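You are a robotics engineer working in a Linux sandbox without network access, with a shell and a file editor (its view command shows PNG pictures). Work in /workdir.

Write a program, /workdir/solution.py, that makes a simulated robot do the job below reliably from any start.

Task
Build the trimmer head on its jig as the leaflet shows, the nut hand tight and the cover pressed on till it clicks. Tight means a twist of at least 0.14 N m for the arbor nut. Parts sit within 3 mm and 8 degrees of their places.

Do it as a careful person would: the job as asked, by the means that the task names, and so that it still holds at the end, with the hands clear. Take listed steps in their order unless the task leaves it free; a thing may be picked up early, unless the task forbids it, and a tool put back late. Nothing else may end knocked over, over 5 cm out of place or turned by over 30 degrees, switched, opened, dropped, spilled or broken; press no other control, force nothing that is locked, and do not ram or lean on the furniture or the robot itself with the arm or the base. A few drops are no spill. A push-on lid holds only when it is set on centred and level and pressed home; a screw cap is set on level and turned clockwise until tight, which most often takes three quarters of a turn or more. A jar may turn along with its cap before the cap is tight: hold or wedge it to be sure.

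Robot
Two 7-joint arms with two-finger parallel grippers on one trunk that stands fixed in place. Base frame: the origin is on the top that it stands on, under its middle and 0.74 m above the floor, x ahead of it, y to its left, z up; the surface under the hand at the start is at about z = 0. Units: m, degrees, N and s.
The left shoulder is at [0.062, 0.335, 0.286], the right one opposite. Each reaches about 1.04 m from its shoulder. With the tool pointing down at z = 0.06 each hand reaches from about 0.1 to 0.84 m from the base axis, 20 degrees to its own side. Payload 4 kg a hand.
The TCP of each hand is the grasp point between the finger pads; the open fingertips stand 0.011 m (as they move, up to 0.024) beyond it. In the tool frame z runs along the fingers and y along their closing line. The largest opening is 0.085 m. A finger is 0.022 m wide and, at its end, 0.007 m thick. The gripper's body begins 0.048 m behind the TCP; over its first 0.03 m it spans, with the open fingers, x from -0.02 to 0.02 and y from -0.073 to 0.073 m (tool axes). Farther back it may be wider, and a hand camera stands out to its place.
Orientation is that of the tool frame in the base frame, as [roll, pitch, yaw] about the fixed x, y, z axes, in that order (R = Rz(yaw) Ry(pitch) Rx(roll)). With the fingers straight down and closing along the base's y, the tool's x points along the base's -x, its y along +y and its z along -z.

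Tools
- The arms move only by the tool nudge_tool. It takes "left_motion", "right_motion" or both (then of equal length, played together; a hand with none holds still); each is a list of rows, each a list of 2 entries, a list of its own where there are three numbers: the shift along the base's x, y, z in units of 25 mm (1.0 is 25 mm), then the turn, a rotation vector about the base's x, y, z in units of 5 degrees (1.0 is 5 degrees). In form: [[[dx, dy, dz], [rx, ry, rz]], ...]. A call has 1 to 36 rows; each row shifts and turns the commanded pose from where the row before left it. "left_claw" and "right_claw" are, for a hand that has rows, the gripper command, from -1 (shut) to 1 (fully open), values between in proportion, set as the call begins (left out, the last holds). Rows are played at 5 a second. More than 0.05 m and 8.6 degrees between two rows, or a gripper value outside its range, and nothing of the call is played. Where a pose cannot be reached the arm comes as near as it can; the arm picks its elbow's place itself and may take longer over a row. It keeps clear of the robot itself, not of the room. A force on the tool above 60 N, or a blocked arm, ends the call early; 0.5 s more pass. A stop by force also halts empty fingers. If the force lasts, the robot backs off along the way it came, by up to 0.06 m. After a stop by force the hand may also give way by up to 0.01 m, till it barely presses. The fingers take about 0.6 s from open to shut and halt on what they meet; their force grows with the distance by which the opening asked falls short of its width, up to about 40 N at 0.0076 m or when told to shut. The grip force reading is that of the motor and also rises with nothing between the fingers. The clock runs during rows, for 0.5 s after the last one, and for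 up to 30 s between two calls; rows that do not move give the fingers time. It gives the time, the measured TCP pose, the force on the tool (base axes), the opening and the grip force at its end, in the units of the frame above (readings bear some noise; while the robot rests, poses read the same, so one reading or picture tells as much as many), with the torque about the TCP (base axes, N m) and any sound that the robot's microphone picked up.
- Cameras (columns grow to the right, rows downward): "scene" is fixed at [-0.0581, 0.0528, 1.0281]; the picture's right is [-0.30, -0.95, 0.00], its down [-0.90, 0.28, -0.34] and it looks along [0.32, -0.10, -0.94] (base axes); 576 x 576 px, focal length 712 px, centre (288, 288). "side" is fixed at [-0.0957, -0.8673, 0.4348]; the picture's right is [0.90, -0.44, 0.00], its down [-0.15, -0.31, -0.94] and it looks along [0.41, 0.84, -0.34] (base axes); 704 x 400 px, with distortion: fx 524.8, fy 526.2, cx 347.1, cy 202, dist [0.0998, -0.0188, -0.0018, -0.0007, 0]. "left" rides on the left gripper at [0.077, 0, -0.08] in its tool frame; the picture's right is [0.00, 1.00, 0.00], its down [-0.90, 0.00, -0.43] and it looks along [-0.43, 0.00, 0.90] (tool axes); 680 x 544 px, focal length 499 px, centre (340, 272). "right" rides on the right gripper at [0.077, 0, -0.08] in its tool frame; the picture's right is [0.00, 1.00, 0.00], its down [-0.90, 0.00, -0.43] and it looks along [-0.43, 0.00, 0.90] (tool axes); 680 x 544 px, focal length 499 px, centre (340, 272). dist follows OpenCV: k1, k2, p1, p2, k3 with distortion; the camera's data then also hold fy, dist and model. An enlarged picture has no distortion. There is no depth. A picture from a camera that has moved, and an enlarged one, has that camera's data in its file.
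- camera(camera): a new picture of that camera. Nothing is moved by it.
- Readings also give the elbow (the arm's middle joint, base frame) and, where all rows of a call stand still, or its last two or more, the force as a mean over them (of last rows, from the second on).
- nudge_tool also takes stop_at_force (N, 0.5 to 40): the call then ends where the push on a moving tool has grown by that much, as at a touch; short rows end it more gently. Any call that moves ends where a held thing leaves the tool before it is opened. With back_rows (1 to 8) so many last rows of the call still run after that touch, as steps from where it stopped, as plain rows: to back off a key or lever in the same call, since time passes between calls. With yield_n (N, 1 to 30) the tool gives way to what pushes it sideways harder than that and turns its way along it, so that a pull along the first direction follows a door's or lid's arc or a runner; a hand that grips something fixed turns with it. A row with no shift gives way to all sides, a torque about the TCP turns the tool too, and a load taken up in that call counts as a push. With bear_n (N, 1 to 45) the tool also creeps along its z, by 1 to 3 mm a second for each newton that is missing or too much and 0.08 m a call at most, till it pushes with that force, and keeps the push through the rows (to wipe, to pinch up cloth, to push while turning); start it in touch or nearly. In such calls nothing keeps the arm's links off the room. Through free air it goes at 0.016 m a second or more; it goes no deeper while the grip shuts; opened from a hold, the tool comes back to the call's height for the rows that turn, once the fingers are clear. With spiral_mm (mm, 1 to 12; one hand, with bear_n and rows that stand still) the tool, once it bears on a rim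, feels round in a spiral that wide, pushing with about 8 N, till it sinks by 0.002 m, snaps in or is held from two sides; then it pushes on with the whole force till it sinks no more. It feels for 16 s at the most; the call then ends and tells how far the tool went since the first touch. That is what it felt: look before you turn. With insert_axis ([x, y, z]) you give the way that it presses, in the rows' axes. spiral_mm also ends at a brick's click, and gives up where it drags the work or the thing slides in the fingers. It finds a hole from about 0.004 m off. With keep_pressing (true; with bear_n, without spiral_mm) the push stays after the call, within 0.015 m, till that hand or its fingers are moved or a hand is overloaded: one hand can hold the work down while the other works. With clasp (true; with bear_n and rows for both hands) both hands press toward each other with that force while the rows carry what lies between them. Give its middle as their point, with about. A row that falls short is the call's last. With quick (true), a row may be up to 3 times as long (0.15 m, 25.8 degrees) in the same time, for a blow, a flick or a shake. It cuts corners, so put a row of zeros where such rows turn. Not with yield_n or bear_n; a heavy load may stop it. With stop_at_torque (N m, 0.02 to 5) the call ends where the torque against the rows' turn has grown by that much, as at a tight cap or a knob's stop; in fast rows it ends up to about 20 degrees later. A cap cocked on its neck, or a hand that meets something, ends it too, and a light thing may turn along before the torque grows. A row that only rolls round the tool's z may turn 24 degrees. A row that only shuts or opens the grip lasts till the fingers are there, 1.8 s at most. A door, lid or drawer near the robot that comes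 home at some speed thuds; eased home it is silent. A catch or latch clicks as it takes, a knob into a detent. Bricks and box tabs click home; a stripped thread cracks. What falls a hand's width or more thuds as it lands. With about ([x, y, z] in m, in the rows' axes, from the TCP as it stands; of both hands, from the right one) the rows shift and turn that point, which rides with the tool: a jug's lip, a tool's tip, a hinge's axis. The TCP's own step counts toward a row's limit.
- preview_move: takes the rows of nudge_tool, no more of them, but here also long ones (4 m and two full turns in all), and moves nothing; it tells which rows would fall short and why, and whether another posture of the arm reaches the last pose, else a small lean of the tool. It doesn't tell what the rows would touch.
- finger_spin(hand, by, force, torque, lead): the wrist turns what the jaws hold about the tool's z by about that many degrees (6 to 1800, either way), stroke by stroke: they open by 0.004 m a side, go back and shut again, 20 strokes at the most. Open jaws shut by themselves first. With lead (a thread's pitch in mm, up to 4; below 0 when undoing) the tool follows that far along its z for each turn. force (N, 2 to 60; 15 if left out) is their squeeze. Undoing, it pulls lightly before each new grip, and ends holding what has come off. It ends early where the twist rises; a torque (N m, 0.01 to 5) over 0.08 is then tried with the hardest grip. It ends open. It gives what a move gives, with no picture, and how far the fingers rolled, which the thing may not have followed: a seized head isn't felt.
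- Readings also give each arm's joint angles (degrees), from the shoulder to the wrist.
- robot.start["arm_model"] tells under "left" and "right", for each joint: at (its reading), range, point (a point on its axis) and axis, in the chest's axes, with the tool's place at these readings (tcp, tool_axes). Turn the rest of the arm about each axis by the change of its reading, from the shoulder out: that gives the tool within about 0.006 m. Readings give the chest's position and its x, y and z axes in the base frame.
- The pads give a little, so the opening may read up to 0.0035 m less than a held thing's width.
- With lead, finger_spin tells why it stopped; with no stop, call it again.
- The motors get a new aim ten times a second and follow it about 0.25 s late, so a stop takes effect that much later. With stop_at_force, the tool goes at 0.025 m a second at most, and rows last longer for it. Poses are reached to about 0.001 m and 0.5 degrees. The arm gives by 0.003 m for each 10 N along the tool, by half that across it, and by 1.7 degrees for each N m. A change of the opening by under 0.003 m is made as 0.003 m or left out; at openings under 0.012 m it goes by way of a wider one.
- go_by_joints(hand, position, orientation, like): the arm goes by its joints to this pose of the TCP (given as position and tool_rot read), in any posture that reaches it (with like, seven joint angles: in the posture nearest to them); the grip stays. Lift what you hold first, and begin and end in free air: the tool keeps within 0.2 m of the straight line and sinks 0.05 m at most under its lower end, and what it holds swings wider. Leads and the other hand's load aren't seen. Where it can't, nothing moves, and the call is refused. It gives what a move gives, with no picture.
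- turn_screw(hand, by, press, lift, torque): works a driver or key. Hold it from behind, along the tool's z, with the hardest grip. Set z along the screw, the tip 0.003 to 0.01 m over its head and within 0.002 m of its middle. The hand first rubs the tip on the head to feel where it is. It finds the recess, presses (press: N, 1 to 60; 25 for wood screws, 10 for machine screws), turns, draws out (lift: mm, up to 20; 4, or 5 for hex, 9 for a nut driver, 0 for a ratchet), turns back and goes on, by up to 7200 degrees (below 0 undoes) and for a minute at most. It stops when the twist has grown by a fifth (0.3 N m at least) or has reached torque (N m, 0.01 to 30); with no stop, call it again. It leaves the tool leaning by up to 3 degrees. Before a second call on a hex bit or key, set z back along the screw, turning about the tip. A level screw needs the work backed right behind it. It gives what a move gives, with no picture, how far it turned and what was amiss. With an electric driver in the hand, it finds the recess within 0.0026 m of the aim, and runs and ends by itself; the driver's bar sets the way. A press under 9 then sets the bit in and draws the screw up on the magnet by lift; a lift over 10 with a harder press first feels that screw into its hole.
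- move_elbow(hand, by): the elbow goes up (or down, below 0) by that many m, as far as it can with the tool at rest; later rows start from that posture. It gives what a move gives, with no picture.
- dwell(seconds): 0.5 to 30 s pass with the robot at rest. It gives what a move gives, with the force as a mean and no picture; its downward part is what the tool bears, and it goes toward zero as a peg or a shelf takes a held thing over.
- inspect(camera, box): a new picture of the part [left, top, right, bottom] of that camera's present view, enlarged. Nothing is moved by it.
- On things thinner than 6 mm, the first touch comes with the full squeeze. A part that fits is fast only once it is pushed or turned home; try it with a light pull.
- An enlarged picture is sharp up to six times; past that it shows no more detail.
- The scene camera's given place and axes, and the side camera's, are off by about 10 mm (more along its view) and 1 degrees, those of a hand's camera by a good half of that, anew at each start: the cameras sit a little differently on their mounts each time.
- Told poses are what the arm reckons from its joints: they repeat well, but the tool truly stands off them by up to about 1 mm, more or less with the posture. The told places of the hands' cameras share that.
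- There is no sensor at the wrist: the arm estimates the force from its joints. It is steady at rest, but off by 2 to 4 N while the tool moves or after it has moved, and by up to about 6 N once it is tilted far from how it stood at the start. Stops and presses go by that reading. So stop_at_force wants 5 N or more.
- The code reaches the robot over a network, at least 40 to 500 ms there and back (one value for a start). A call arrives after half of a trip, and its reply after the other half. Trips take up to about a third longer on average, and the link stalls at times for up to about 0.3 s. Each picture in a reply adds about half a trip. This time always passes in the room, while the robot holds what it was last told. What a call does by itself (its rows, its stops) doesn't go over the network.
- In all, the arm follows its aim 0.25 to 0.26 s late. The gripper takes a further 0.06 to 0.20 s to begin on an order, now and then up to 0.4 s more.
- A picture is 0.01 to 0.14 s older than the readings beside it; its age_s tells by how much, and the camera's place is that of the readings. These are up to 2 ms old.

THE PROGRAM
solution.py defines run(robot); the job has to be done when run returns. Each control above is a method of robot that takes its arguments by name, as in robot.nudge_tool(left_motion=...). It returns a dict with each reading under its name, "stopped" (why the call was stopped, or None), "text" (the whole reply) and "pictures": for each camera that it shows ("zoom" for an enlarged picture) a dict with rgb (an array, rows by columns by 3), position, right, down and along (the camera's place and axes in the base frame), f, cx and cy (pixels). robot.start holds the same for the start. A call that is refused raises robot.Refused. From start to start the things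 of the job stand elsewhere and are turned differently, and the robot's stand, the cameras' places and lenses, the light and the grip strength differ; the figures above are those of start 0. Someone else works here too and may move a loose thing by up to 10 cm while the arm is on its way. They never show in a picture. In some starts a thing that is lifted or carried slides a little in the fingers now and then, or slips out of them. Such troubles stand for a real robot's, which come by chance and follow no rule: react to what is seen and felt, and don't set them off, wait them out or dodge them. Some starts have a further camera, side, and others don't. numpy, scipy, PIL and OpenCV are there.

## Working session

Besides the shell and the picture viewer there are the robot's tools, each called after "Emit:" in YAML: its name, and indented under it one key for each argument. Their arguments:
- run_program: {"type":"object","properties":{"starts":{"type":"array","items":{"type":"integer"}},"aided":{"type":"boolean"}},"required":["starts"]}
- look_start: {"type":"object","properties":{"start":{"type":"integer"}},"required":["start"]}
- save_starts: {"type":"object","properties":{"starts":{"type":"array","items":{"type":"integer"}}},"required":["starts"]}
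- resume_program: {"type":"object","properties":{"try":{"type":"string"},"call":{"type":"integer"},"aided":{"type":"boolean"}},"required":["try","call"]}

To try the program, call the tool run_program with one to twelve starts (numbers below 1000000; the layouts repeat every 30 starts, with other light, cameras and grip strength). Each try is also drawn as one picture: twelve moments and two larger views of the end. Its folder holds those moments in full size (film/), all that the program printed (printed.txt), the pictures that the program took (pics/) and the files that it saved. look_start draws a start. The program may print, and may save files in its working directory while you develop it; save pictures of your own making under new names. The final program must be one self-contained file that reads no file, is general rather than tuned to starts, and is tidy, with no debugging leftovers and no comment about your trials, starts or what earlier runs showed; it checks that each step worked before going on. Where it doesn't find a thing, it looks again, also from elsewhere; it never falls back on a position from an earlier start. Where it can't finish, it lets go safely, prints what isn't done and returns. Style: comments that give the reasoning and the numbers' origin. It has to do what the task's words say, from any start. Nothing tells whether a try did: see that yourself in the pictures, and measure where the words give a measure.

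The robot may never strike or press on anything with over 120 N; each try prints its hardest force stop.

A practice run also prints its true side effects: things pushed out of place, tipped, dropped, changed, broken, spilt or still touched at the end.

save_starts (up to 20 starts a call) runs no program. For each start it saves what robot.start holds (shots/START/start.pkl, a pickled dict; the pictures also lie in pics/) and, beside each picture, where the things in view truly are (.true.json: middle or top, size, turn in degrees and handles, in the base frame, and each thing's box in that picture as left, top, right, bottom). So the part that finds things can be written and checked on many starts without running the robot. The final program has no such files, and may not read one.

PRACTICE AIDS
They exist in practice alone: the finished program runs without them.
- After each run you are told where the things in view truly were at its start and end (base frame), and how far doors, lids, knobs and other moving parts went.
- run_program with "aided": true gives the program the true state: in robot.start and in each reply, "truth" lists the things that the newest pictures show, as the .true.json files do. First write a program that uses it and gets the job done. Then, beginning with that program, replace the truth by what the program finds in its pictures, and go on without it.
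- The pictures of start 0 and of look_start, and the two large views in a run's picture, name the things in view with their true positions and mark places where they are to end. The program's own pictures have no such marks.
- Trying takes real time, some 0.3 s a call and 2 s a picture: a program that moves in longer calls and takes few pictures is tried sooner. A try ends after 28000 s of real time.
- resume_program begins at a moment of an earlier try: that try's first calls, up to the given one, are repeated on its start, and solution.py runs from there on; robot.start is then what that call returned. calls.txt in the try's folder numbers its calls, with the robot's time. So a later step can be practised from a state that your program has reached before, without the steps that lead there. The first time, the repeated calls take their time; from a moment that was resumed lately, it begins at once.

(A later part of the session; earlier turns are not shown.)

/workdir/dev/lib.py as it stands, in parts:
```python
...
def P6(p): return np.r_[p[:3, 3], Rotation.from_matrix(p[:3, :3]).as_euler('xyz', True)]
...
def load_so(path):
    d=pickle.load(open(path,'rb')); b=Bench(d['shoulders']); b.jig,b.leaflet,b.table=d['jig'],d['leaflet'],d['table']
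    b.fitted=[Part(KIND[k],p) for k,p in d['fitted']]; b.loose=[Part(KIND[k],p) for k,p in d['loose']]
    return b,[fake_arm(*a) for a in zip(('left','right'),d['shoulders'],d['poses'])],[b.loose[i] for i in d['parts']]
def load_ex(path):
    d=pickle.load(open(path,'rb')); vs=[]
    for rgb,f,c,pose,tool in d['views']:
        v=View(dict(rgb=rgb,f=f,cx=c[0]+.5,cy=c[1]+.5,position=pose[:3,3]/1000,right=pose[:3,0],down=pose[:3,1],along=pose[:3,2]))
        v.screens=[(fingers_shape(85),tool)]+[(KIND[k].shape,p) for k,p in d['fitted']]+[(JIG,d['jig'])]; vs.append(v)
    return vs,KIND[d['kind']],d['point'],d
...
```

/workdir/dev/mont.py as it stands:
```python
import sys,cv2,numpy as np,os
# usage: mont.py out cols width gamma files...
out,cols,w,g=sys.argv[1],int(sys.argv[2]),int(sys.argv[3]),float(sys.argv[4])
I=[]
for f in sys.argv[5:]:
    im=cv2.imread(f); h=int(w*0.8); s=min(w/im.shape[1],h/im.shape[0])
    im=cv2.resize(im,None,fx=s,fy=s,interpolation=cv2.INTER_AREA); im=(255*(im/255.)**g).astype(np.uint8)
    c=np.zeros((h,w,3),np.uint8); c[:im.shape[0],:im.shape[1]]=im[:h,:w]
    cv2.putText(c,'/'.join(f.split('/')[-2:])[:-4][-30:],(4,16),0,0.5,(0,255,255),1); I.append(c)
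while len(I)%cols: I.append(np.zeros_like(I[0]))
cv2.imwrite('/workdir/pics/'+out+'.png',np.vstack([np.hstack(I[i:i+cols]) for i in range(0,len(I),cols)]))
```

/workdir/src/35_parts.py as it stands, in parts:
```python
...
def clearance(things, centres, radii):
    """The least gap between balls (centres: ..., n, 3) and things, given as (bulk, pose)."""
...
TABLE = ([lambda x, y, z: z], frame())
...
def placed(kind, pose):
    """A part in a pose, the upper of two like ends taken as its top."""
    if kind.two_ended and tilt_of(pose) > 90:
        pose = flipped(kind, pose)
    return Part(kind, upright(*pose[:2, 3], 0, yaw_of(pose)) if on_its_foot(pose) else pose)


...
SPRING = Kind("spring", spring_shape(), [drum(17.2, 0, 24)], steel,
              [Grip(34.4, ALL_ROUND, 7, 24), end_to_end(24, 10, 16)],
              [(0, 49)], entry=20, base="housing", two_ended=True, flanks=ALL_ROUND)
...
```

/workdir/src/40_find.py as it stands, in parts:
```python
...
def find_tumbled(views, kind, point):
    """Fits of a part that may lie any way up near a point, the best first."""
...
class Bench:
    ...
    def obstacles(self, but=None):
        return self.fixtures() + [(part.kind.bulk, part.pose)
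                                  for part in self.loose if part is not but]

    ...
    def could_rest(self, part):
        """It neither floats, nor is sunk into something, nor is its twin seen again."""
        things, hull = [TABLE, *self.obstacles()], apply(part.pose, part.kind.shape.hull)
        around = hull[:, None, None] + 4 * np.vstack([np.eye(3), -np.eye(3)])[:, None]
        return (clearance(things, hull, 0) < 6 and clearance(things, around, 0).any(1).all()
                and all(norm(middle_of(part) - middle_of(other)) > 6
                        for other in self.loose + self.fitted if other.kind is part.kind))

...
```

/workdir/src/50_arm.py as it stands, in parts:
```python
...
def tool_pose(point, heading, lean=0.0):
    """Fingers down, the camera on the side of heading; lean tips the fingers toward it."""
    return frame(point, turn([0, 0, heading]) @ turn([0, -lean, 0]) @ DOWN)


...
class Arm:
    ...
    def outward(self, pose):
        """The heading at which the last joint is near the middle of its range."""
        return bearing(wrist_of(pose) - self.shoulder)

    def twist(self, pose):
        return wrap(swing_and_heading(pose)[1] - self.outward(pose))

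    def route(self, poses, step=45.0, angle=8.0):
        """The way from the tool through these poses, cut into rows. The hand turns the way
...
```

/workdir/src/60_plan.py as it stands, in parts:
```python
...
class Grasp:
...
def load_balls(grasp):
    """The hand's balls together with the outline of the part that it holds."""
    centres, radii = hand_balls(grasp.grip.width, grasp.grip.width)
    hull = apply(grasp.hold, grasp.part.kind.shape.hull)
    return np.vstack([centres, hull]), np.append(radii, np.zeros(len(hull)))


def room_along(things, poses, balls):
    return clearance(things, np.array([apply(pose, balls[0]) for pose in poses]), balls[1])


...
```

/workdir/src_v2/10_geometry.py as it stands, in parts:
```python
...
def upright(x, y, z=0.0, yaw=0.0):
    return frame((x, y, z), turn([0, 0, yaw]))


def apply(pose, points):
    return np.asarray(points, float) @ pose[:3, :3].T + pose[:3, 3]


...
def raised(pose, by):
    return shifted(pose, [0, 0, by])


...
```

```bash
cd /workdir && python3 dev/sm.py 037; n=$(grep -n "grasp spring" runs/037_start8/log.txt | head -1 | cut -d: -f1); sed -n "$((n-3)),$((n+24))p" runs/037_start8/log.txt | cut -c1-260
```

```text
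037_start10  hou:l138 hou:l5 <57:DROP hou [-78. -7. 80.]> [60:dropped] x9/.58v54 hou:l12 | nut:r7 | eye:r8 | eye:l8 | spr:l109 [182:the spring is no longer under the hand] spr:l111 spr:l4 <218:DROP spr [ 0. 0. 113.]> [221:dropped] x69/.24 x179/.75v60 spr:l21 | spo:l8 | kno:r4 SP | cov:r8 <328:DROP cov [ 1. -1. 134.]> [331:dropped] x1/.78v69 cov:r24 *snap* |
037_start11  hou:l5 <34:DROP hou [ 4. 11. 80.]> [37:dropped] x0/.53 x0/.87 hou:r4 [68:the housing is no longer under the hand] x0/.87 hou:r4 [95:the housing is no longer under the hand] x0/.88v10v19v11 x0/.79v19v16v21 x0/.89v11v10v13 x0/.71v50 hou:l234 [154:the fingers shut to 4 mm, which isn't the housing] hou:r4 [165:the housing is no longer under the hand] x5/.89v91 hou:r7 SP | nut:r17 | eye:l7 | eye:l105 eye:l8 | spr:r4 <306:DROP spr [ -1. 0. 123.]> [309:dropped] x58/.22 x4/.68v70 spr:l22 | spo:r8 [359:the part has slipped from the right hand] spo:r8 | kno:l18 | cov:r8 <428:DROP cov [ -0. 1. 154.]> [431:dropped] x0/.71v69 cov:r23 *snap* |
037_start12  hou:r6 [25:the housing is no longer under the hand] hou:r6 <39:DROP hou [-19. 52. 81.]> [42:dropped] x10/.73v73 hou:r8 | nut:l7 | eye:l8 | eye:l109 eye:l8 | spr:r115 spr:r5 <200:DROP spr [ -0. 35. 122.]> [203:dropped] x58/.27 x143/.35 x70/.25 x40/.49v32v54 spr:l24 | spo:r10 | kno:r4 | cov:l8 <316:DROP cov [ -1. -24. 154.]> [319:dropped] cov:l8 [334:the cover is no longer under the hand] x178/.56v71 cov:r245 x179/.72v70 cov:l240 L.56 *thud* [380:the part has slipped from the left hand] x179/.58v69 cov:l240 [398:the part has slipped from the left hand] x179/.59v68 cov:l240 [417:the part has slipped from the left hand] x179/.59v59 cov:l240 L.62 L.59 cov:l15 cov:l15 cov:l15 cov:l15 cov:l15 cov:l15 cov:l15 x179/.60v60 cov:l240 L.54 cov:l9 [507:the cover is no longer under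 the hand] cov:l10 cov:l10 cov:l10 cov:l10 cov:l10 cov:l10 cov:l10 cov:l10 [552:the cover is no longer under the hand] cov:l10 [562:the cover is no longer under the hand] cov:l10 cov:l10 cov:l10 cov:l10 [587:the cover is no longer under the hand] cov:l11 [597:the cover is no longer under the hand]
037_start19  hou:r4 <35:DROP hou [38. 23. 81.]> [38:dropped] x9/.47v51 hou:r12 [53:the housing is no longer under the hand] hou:r4 | nut:l7 SP | eye:l7 | eye:l25 | spr:l4 L.59 <174:DROP spr [ 1. -0. 102.]> [177:dropped] x82/.15 x9/.65v58 spr:l20 L.62 L.61 SP g6.7! L.63 SP g8.9! L.59 SP | spo:l8 | kno:l4 | cov:l8 <300:DROP cov [ -1. -1. 155.]> [303:dropped] x0/.78v72 cov:l24 *snap* |
037_start7  hou:r4 <31:DROP hou [ 5. 21. 81.]> [34:dropped] x48/.81v88 hou:l22 hou:l21 L.44 | nut:r113 nut:r8 SP | eye:r8 | eye:l118 eye:l8 |~~~ spr:r36 <200:DROP spr [-23. 25. 123.]> [203:dropped] x72/.17 x36/.29 x81/.24 x125/.59v65 spr:r40 | spo:l33 | kno:l4 L.63 | cov:r8 <319:DROP cov [ 1. -13. 154.]> [322:dropped] x23/.76v73 cov:r31 *snap* |
037_start8  hou:r4 <34:DROP hou [27. 73. 81.]> [37:dropped] x8/.69v73 hou:r7 | nut:r30 | eye:r8 | eye:r130 eye:r8 | spr:r38 [176:there is no clear way to the jig with the spring]
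. r 431.1 free_hand/let_go [254.8 99. 177.8] h0 t1 F [ 1. -1. 1.] w27.2
. r 434.7 travel/cruise [255.6 12.7 163.6] h90 t20 F [ 1. -0. 0.] w84.8 J[ 46 14 -6 125 -24 27 59] E-75
. r 440.2 travel/cruise [ 53.1 215.9 120.4] h-150 t0 F [ 1. -2. -0.] w50.8 J[ 77 45 -24 80 20 60 105] E-292
grasp spring right cost 38 open 50 width 34.4 fits [-0. 0. 30.1]
scan spr(54,218)0.59 -> ['spr'] 0.3s #33
. r 444.0 add/feel [ 55.2 217.3 52.8] h-150 t0 F [ 0. -1. 1.] w50.8
fit take spring [ 54. 217.8 -0.4 0. 0. 120. ] 0.78 #34
. r 445.0 settle/move [ 54. 217.9 53.4] h-150 t0 F [-1. 0. 2.] w50.8
. r 446.6 add/feel [ 53.2 218.1 29.5] h-150 t0 F [-0. -0. 1.] w50.8
. r 447.4 settle/move [ 54.7 217.6 30.6] h-150 t0 F [ 0. -1. 1.] w50.8
. r 448.1 settle/move [ 53.4 217.8 29.5] h-150 t0 F [ 0. -1. 0.] w50.8
. r 449.9 set_jaws/stay [ 53.5 217.9 29.6] h-150 t0 F [ 0. -1. 1.] w34.0
. r 451.6 add/move [ 53.6 217.7 74.7] h-150 t0 F [ 0. -1. -0.] w34.0
load [ -0.7 -0. -30.2 -0. 0.1 -90. ] 0.81 #35
SETBACK add there is no clear way to the jig with the spring
load [ -0.9 -0.2 -30.2 -0.3 0.3 -90. ] 0.84 #36
load [ -0.9 -0. -30.3 -0.1 0.3 -90. ] 0.83 #37
load [ -1. -0. -30.4 -0.3 0.4 -90. ] 0.85 #38
load [ -1. -0. -30.4 -0.3 0.3 -90. ] 0.84 #39
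load [ -1.1 -0.1 -30.4 -0.4 0.6 -90. ] 0.81 #40
load [ -1. -0. -30.4 -0.3 0.4 -90. ] 0.83 #41
load [ -1.1 -0.1 -30.4 -0.4 0.6 -90. ] 0.82 #42
load [ -1.1 -0. -30.5 -0.2 0.5 -90. ] 0.82 #43
load [ -1.2 -0. -30.5 -0.4 0.7 -90. ] 0.82 #44
load [ -1.1 0. -30.5 -0.2 0.6 -90. ] 0.81 #45
. r 756.7 withdraw/feel [ 53.8 217.8 29.6] h-150 t0 F [ 1. -1. 2.] w34.0 {'stopped': 'touch'}
. r 758.5 set_jaws/stay [ 53.9 217.8 29.5] h-150 t0 F [ 1. -1. 1.] w44.5
. r 759.3 withdraw/let_go [ 53.5 218. 73.4] h-150 t0 F [ 1. -2. -0.] w44.5
```

```bash
cd /workdir && cat > /tmp/a.py <<'E'
exec(open('dev/lib.py').read())
b,arms,parts=load_so(sorted(glob.glob('runs/037_start8/so*.pkl'))[-1]); arm=arms[1]; b.loose.remove(parts[0])
arm.pose=tool_pose((53.6,217.7,74.7),-150); g=Grasp(0,arm,parts[0],SPRING.grips[0],50,inv(raised(arm.pose,-45))@parts[0].pose,True)
balls=load_balls(g); things=b.obstacles()+[TABLE]
print(np.array([room_along([t],[arm.pose],balls)[0] for t in things]), arms[0].shoulder)
for goal in (raised(arm.pose,255), tool_pose((255,50,120),-150), tool_pose((255,50,120),150), tool_pose((380,0,160),arm.outward(upright(380,0)))):
    print(room_along(things,arm.route([goal],15),balls).round(), arm.twist(goal), arm.twist(arm.pose))
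E
python3 /tmp/a.py; sed -n '362,382p;436,470p;490,508p' runs/037_start12/log.txt | cut -c1-170 | sed 's/J\[.*//'
```

```text
[ 97.05   7.28 414.61 365.36 524.75 153.86 195.75 223.71 171.05 149.61 224.56 291.39 244.22 156.36 411.59 288.4  485.46  45.18] [ 58.9 335.3 285.9]
[ 7.  7.  7.  7.  7.  7.  7.  7.  7.  7.  7.  7.  7.  7. 12. 15. 23. 25. 33.] 119.33693197359383 119.33693197359383
[ 7. 12. 19. 28. 39. 50. 55. 55. 54. 50. 35. 22.  9.  3.  0.  2.  6. 15. 22.] 146.84393273990952 119.33693197359383
[ 7. 10. 16. 26. 37. 49. 60. 62. 62. 56. 43. 29. 16.  5.  0.  2.  5. 15. 22.] 86.84393273990952 119.33693197359383
[ 7.  7. 12. 22. 33. 45. 47. 50. 57. 64. 51. 37. 24. 12.  8. 12. 15. 18. 22. 25. 27. 31. 34. 39. 47. 57. 67. 78.] 0.0 119.33693197359383
. r 900.0 travel/cruise [ 333.5 -289.1 134.3] h120 t20 F [-2. -0. 1.] w85.1 
. r 903.9 travel/cruise [ 349.3 -224.6 134.7] h30 t20 F [-2. -2. 2.] w85.1 
examine cover [ 309.5 -248.9 4.5] -> [ 309. -247.3 8.1] tilt 179 20s 0.72 #90 #91
. r 926.7 travel/cruise [ 350.6 -273.3 134.2] h-30 t20 F [-2. -2. 1.] w85.1 
verify 0.70 #92
. r 943.8 travel/cruise [ 502.7 -316.6 441.2] h-0 t0 F [-2. -2. 0.] w85.1 
. l 950.0 travel/cruise [ 319.1 -148.7 72.6] h-120 t59 F [-2. 1. 1.] w49.1 
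grasp cover left cost 240 open 50 width 33.5 [ -0.8 -38.8 16.2]
scan covF(309,-248)0.80 -> ['cov'] 0.1s #93
. l 952.0 add/feel [ 308. -170.8 57.2] h-120 t59 F [-1. 0. 0.] w49.1
fit take cover [ 309. -248.2 16.8 -179.6 -0.7 0.1] 0.73 #94
. l 955.5 add/feel [ 282.3 -218.2 25.8] h-120 t60 F [-2. 1. -1.] w49.1
. l 956.4 settle/move [ 281.2 -216.8 25.7] h-120 t59 F [-0. 2. -0.] w49.1
. l 957.2 settle/move [ 282.8 -217. 25.7] h-120 t60 F [-2. 1. -1.] w49.1
. l 958.8 set_jaws/stay [ 282.3 -217.9 27.5] h-121 t60 F [-2. 1. 3.] w33.1
. l 960.4 add/move [ 282.1 -217. 71. ] h-120 t60 F [-1. -0. -2.] w33.1
load [ -3.5 38.2 -16.6 -122.2 -26. 106.2] 0.56 #95
. l 973.1 travel/cruise [ 284.4 -215.3 138.2] h-109 t59 F [-2. 1. 0.] w0.0 {'stopped': 'stopped in row 5 (left hand): the held thing left the tool; the commanded pose is 
SETBACK add the part has slipped from the left hand
. l 974.7 set_jaws/stay [ 284.6 -215.2 138.3] h-109 t59 F [-2. 1. 0.] w10.1
. l 975.5 free_hand/let_go [ 302.9 -182.3 161.4] h-109 t59 F [-2. 0. -0.] w10.1
. l 1171.8 travel/cruise [ 317.8 -186.5 99.4] h60 t57 F [-0. 1. 0.] w33.1 
load [ -2.9 38.5 -16.3 -121.5 -26.2 105.5] 0.59 #115
. l 1173.6 set_aside/move [ 316.5 -188.4 60.3] h60 t58 F [-1. -1. 0.] w33.1
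. l 1175.0 set_aside/feel [ 316.2 -188. 54.4] h59 t58 F [-2. 1. 4.] w33.1
. l 1176.8 set_jaws/stay [ 316. -187.3 53.2] h59 t58 F [-2. 2. 1.] w43.2
. l 1177.7 set_aside/let_go [ 336.4 -154.9 77.1] h59 t58 F [-2. -1. 0.] w43.2
. l 1182.9 travel/cruise [ 240.2 -137.6 213.6] h-60 t20 F [ 0. -1. -1.] w85.1 
scan cov(219,-194)0.49 cov(221,-193)0.51 -> ['cov'] 0.3s #116
. l 1186.2 travel/cruise [ 221.3 -193.2 119.7] h-60 t1 F [-0. -1. 0.] w68.4 
grasp cover left cost 15 open 68 width 51.8 fits [-0. -0. 30.1]
scan -> [] 0.6s #117
. l 1188.8 travel/cruise [ 192.5 -142.2 169.3] h-60 t20 F [ 0. -1. -1.] w85.1 
scan cov(221,-194)0.62 cov(221,-194)0.49 -> ['cov'] 0.4s #118
. l 1192.2 travel/cruise [ 220.4 -194.5 119.9] h-60 t0 F [-1. -0. 2.] w68.4 
grasp cover left cost 15 open 68 width 51.8 fits [-0. -0. 30.1]
scan -> [] 0.4s #119
. l 1194.5 travel/cruise [ 191.9 -142.6 169.1] h-60 t20 F [ 2. -0. -0.] w85.1 
scan cov(221,-194)0.60 cov(221,-193)0.50 -> ['cov'] 0.4s #120
. l 1197.9 travel/cruise [ 220.7 -193.7 120.3] h-60 t0 F [1. 1. 1.] w68.4 
grasp cover left cost 15 open 68 width 51.8 fits [-0. -0. 30.1]
scan -> [] 0.6s #121
. l 1200.5 travel/cruise [ 191.8 -142.1 168.9] h-60 t20 F [-0. -0. -1.] w85.1 
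scan cov(221,-194)0.62 cov(221,-194)0.48 -> ['cov'] 0.3s #122
. l 1203.8 travel/cruise [ 221.4 -194.5 119.7] h-60 t0 F [ 0. -1. 3.] w68.4 
grasp cover left cost 15 open 68 width 51.8 fits [-0. -0. 30.1]
scan -> [] 0.6s #123
. l 1206.4 travel/cruise [ 190.9 -143.3 169.7] h-60 t20 F [ 1. -1. -1.] w85.1 
scan cov(221,-194)0.57 cov(221,-194)0.48 -> ['cov'] 0.4s #124
. l 1210.0 travel/cruise [ 221.2 -193.8 120. ] h-60 t0 F [ 2. -1. 2.] w68.4 
grasp cover left cost 15 open 68 width 51.8 fits [-0. -0. 30.1]
scan -> [] 0.6s #125
. l 1212.4 travel/cruise [ 192.3 -143.1 169.7] h-60 t20 F [-0. -1. 0.] w85.1 
scan cov(221,-194)0.61 cov(221,-194)0.48 -> ['cov'] 0.4s #126
. l 1215.9 travel/cruise [ 221.3 -193.4 119.7] h-60 t0 F [-0. 0. 2.] w68.4 
grasp cover left cost 15 open 68 width 51.8 fits [-0. -0. 30.1]
. l 1274.9 add/feel [ 194.8 -163. 25.2] h-120 t59 F [-3. 0. -0.] w49.1
. l 1276.7 set_jaws/stay [ 194.3 -163.6 26.9] h-120 t59 F [-3. 1. 4.] w33.1
. l 1278.3 add/move [ 194.9 -163.2 70.7] h-120 t59 F [-0. 0. -2.] w32.8
load [ -3.6 37.5 -17.9 -119.2 -26.1 104.7] 0.69 #136
. l 1294.0 travel/cruise [ 222.1 -148.9 99.1] h29 t56 F [-2. 1. 1.] w32.4 
load [ -3.8 37.5 -18. -119.3 -26. 104.8] 0.54 #137
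. l 1295.8 set_aside/move [ 221.7 -149.2 61.8] h29 t56 F [-0. 1. 0.] w32.4
. l 1297.4 set_aside/feel [ 222.3 -149.9 54.5] h29 t57 F [-1. -1. 4.] w32.4
. l 1299.4 set_jaws/stay [ 222.5 -149.8 54.3] h29 t57 F [-2. -1. -1.] w42.5
. l 1300.2 set_aside/let_go [ 254. -131.7 77.7] h29 t56 F [-2. 0. 1.] w42.5
. l 1305.3 travel/cruise [181.8 -70.6 211.5] h-90 t20 F [-2. -0. 1.] w85.1 
scan cov(145,-118)0.55 cov(148,-118)0.54 -> ['cov'] 0.3s #138
. l 1309.5 travel/cruise [ 146.7 -115.9 120.8] h-90 t0 F [ 0. -1. 1.] w68.4 
grasp cover left cost 9 open 68 width 51.8 fits [-0. -0. 30.1]
scan -> ['cov'] 0.3s #139
. l 1313.9 add/feel [ 148.5 -117.9 45.2] h-90 t0 F [-1. 0. 0.] w68.4
fit take cover [ 145.5 -114. -0.3 0. 0. 0. ] 0.31 #140
SETBACK add the cover is no longer under the hand
. l 1315.8 set_jaws/stay [ 148.4 -117.8 45.3] h-90 t0 F [-1. 0. 0.] w78.5
```

```bash
cd /workdir && d=runs/037_start12; python3 dev/mont.py a 4 500 1 $d/d095* $d/d115* $d/d116* $d/d117* $d/d137* $d/d138* $d/d139* $d/d140*; sed -n '42,70p;140,166p' runs/037_start11/log.txt | cut -c1-150 | sed 's/J\[.*//' | grep -v cruise
```

```text
examine housing [251.2 52.9 25.7] -> [250.8 55.9 27.1] tilt 0 15s 0.53 #6 #7
scan eye(315,3)0.68 spr(310,213)0.64 nut(125,141)0.76 spo(161,24)0.52 -> ['nut', 'spr', 'eye', 'spo'] 0.4s #8
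scan kno(134,-162)0.87 eye(300,-154)0.81 cov(483,-167)0.59 nut(129,145)0.86 spr(311,212)0.46 eye(315,5)0.77 spo(165,30)0.82 -> ['kno', 'spo', 'nut', '
examine housing [258.6 62. 21.3] -> [251.2 56. 27.6] tilt 0 12s 0.87 #11 #12
scan kno(133,-162)0.74 spo(166,30)0.83 nut(129,145)0.87 eye(300,-154)0.78 eye(315,4)0.82 cov(483,-167)0.58 spr(311,213)0.49 -> ['spo', 'kno', 'nut', '
scan spo(162,24)0.50 nut(126,141)0.83 eye(316,3)0.74 spr(311,213)0.64 -> ['nut', 'eye', 'spr', 'spo'] 0.4s #14
scan nut(125,143)0.77 eye(316,4)0.60 spo(162,26)0.87 -> ['spo', 'nut', 'eye'] 0.5s #15
scan eye(316,3)0.62 hou(251,54)0.84 -> ['eye', 'hou'] 1.4s #16
grasp housing right cost 4 open 21 width 5 fits [ 0. -49.4 42.3]
scan eye(302,-157)0.68 spo(160,24)0.58 eye(315,3)0.65 -> ['spo', 'eye', 'eye', 'hou'] 1.0s #17
. r 177.7 add/feel [286.3 21.7 66.2] h50 t0 F [1. 0. 1.] w20.8
fit take housing [249.9 55.6 -0. 0. 0. -55. ] 0.17 #18
SETBACK add the housing is no longer under the hand
. r 179.5 set_jaws/stay [286.5 21.6 66.2] h50 t0 F [1. 0. 1.] w30.7
. r 180.2 free_hand/let_go [286.4 21.4 111.1] h50 t0 F [ 1. 0. -0.] w30.7
scan eye(316,3)0.64 -> ['eye'] 1.4s #53
examine housing [234. 50. 10.] -> [251.3 56.1 28. ] tilt 0 11s 0.71 #54 #55
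verify 0.50 #56
grasp housing left cost 234 open 51 width 43 [ 6.9 -30.3 17.9]
scan kno(130,-165)0.63 eye(298,-158)0.51 nut(125,142)0.85 eye(314,2)0.81 houF(249,54)0.51 -> ['nut', 'eye', 'kno', 'hou', 'eye'] 1.3s #57
. l 409.8 add/feel [299.1 52.3 94.4] h36 t45 F [ 2. -2. 0.] w50.8
fit take housing [248.9 53.8 45. 179.9 -0.1 -54.4] 0.54 #58
. l 412.6 add/feel [272.9 33.3 62.7] h35 t45 F [ 1. -1. 2.] w50.8
. l 414.5 set_jaws/stay [273.1 33.4 62.7] h36 t45 F [ 2. -0. 1.] w4.3
SETBACK add the fingers shut to 4 mm, which isn't the housing
. l 416.1 set_jaws/stay [273.1 33.4 62.7] h35 t45 F [ 2. -0. 1.] w13.9
. l 416.8 free_hand/let_go [298.4 52.2 94.7] h36 t45 F [ 2. -2. -1.] w13.9
scan spr(311,212)0.64 spo(159,24)0.62 nut(127,143)0.73 eye(315,4)0.82 hou(236,70)0.69 hou(236,70)0.58 -> ['eye', 'spo', 'nut', 'spr', 'hou'] 1.4s #59
grasp housing right cost 4 open 21 width 5 fits [ 0. -49.4 42.3]
scan eye(302,-157)0.71 eye(316,3)0.68 spo(159,22)0.52 -> ['eye', 'eye', 'spo', 'hou'] 1.0s #60
. r 436.3 add/feel [273.6 42.1 66.4] h56 t0 F [ 1. -1. -1.] w20.8
fit take housing [231.5 65.2 -0.2 0. 0. 130.8] 0.23 #61
SETBACK add the housing is no longer under the hand
. r 438.2 set_jaws/stay [273.6 42.3 66.6] h56 t0 F [ 1. -1. -0.] w30.7
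```

View /workdir/pics/a.png

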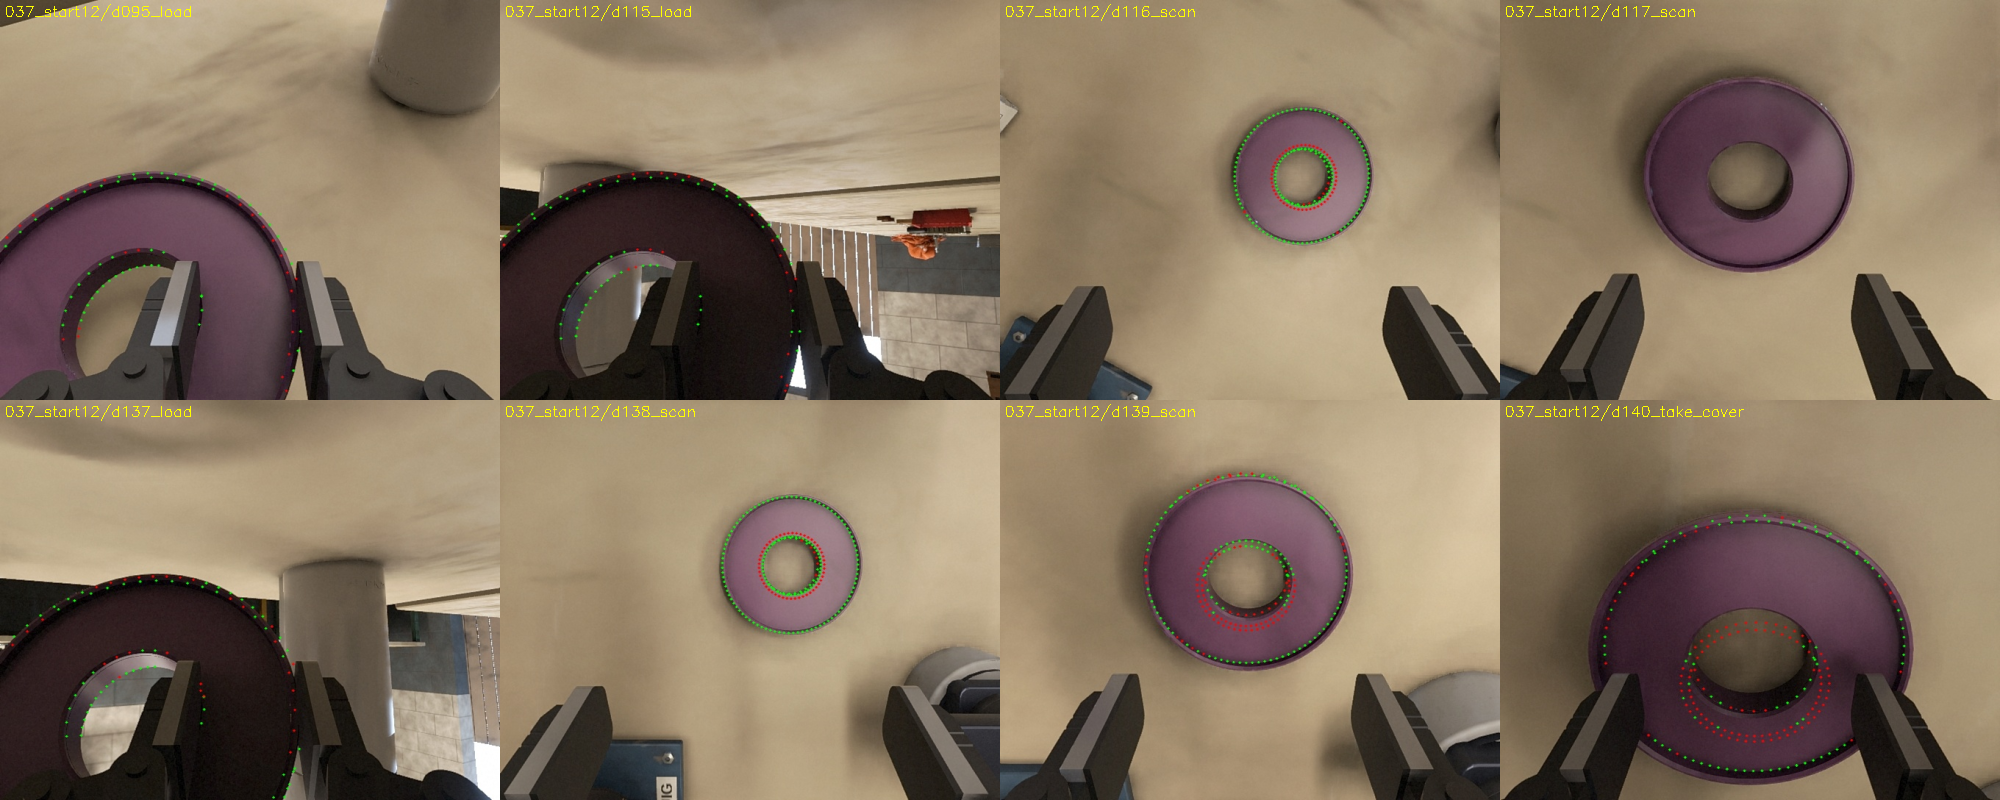

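```bash
cd /workdir && cat > /tmp/a.py <<'E'
exec(open('dev/lib.py').read())
b,arms,parts=load_so('runs/037_start11/so016.pkl'); b.loose.remove(parts[0])
vs,k,pt,d=load_ex('runs/037_start11/ex012.pkl'); p=placed(k,find_tumbled(vs,k,pt)[0][0]); print(P6(p.pose),b.could_rest(p))
hull=apply(p.pose,k.shape.hull); around = hull[:, None, None] + 4 * np.vstack([np.eye(3), -np.eye(3)])[:, None]
bad=~clearance([TABLE,*b.obstacles()],around,0).any(1); print(apply(inv(b.jig),hull[bad]))
E
python3 /tmp/a.py; sed -n '160,232p' runs/037_start19/log.txt | cut -c1-130 | sed 's/J\[.*//' | grep -v "cruise\|settle\|set_jaws"; d=runs/037_start19;  python3 dev/mont.py a 4 500 1 $(ls $d/d* | grep "take_spring\|load" | sed -n '13,20p')
```

```text
[251.18  56.03   9.6    0.22   0.16 -53.8 ] False
[[-55.02 -53.54   9.55]
 [-51.15 -53.03   9.56]
 [-49.36 -52.22   9.57]]
FITTED eyelet
. l 445.0 free_hand/let_go [596.5 -3.7 174.3] h-91 t0 F [-0. 0. -2.] w26.8
grasp spring left cost 4 open 50 width 34.4 fits [ 0. -0. 30.1]
scan spr(671,202)0.62 -> ['spr'] 0.3s #32
. l 455.4 add/feel [671.9 201.6 52.3] h-15 t0 F [ 1. -0. -1.] w50.3
fit take spring [671.1 202. -0.2 0. 0. -30. ] 0.65 #33
. l 457.3 add/feel [670.6 201.3 30.5] h-15 t0 F [ 0. -1. 1.] w50.3
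. l 460.8 add/move [670.1 202.1 75.6] h-15 t0 F [-1. -0. -2.] w34.8
load [ 0.1 -0.1 -31.1 -0.5 -0. -15.2] 0.59 #34
. l 467.9 fit/travel [550.1 -6.2 133.1] h-15 t0 F [-1. -1. -1.] w34.8
NOTE DROP spr [ 1. -0. 102.]
SETBACK add dropped
. l 474.1 free_hand/let_go [549.8 -6.5 177.8] h-15 t1 F [-2. 0. -1.] w10.1
scan spo(567,155)0.72 kno(459,115)0.85 -> ['kno', 'spo'] 0.3s #35
examine spring [584.6 113.4 6.3] -> [606.3 123.8 -14.4] tilt 82 12s 0.15 #36 #37
scan kno(459,115)0.84 spo(567,156)0.83 -> ['kno', 'spo'] 0.4s #38
examine spring [550.8 -3.8 76. ] -> [551.2 -3.5 59.7] tilt 9 13s 0.65 #40 #41
verify 0.58 #42
grasp spring left cost 20 open 50 width 34.4 fits [-0. -0. 30.1]
scan kno(458,116)0.85 spr(550,-4)0.51 -> ['kno', 'spr'] 0.2s #43
. l 531.6 add/feel [549.5 -2.8 108.8] h57 t1 F [ 0. 0. -1.] w50.0
fit take spring [551.2 -1.2 55.8 0.8 -0.1 132.5] 0.68 #44
. l 534.4 add/feel [551.2 -0.9 85.8] h57 t1 F [-1. -0. 1.] w50.0
. l 537.6 add/move [551.9 -1.1 131.6] h57 t1 F [-1. 0. -0.] w34.8
load [ 0.4 -0. -30.6 0.3 -0. 75.2] 0.62 #45
load [ 0.5 -0.2 -30.6 0.2 -0.1 75.2] 0.61 #46
seat [ 0.3 0.2 -0. 0. 0. -0. ]
. l 544.7 lower/feel [549.1 -5.1 90.5] h60 t0 F [-1. -0. 1.] w34.8 {'stopped': 'touch'}
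. l 561.9 lower/stay [553.3 -1.7 86.3] h60 t2 F [-12. 4. 9.] w34.4 {'the left tool went sin': '[0.0042, 0.0036, -0.0041]'}
lowered False gap 6.7 [2.9 3.4]
. l 562.7 fit/move [558.4 -2.2 111.6] h60 t1 F [-1. 0. -1.] w34.4
. l 563.7 fit/move [549.6 -5.4 114.1] h59 t0 F [-1. 0. -1.] w34.4
load [ 0.6 -0. -30.2 0.3 -0.2 75.2] 0.63 #47
seat [ 0.3 -0.2 -0. 0. 0. -0. ]
. l 569.7 lower/feel [549.6 -5.2 90. ] h60 t0 F [-2. 0. 1.] w34.4 {'stopped': 'touch'}
. l 583.5 lower/stay [549.1 -3.9 88. ] h58 t2 F [-0. -0. 1.] w34.4 {'stopped': 'stopped in row 3 (left hand): it sank and bears ag
lowered False gap 8.9 [0.1 0.7]
. l 584.3 fit/move [549. -4. 117.9] h58 t2 F [ 0. -0. -0.] w34.4
. l 585.2 fit/move [549.8 -4.1 112.6] h59 t0 F [-2. -1. -0.] w34.4
load [ -1.6 0.5 -36.3 0.8 -0.3 75.2] 0.59 #48
seat [ 0.4 -0.4 -0. 0. 0. -0. ]
. l 591.7 lower/feel [551. -3.3 87.9] h59 t1 F [-1. 0. 0.] w34.4 {'stopped': 'touch'}
. l 602.8 lower/stay [550.4 -1.6 86. ] h58 t1 F [-0. -1. 1.] w34.4 {'stopped': 'stopped in row 3 (left hand): it sank and bears ag
lowered True gap 0.7 [-0.4 1.4]
. l 604.9 push_home/stay [550.8 -1.8 85.8] h58 t1 F [-3. 1. 12.] w34.4
. l 607.9 fit/let_go [549.6 -1.1 122.2] h58 t1 F [-1. -1. -1.] w44.5
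```

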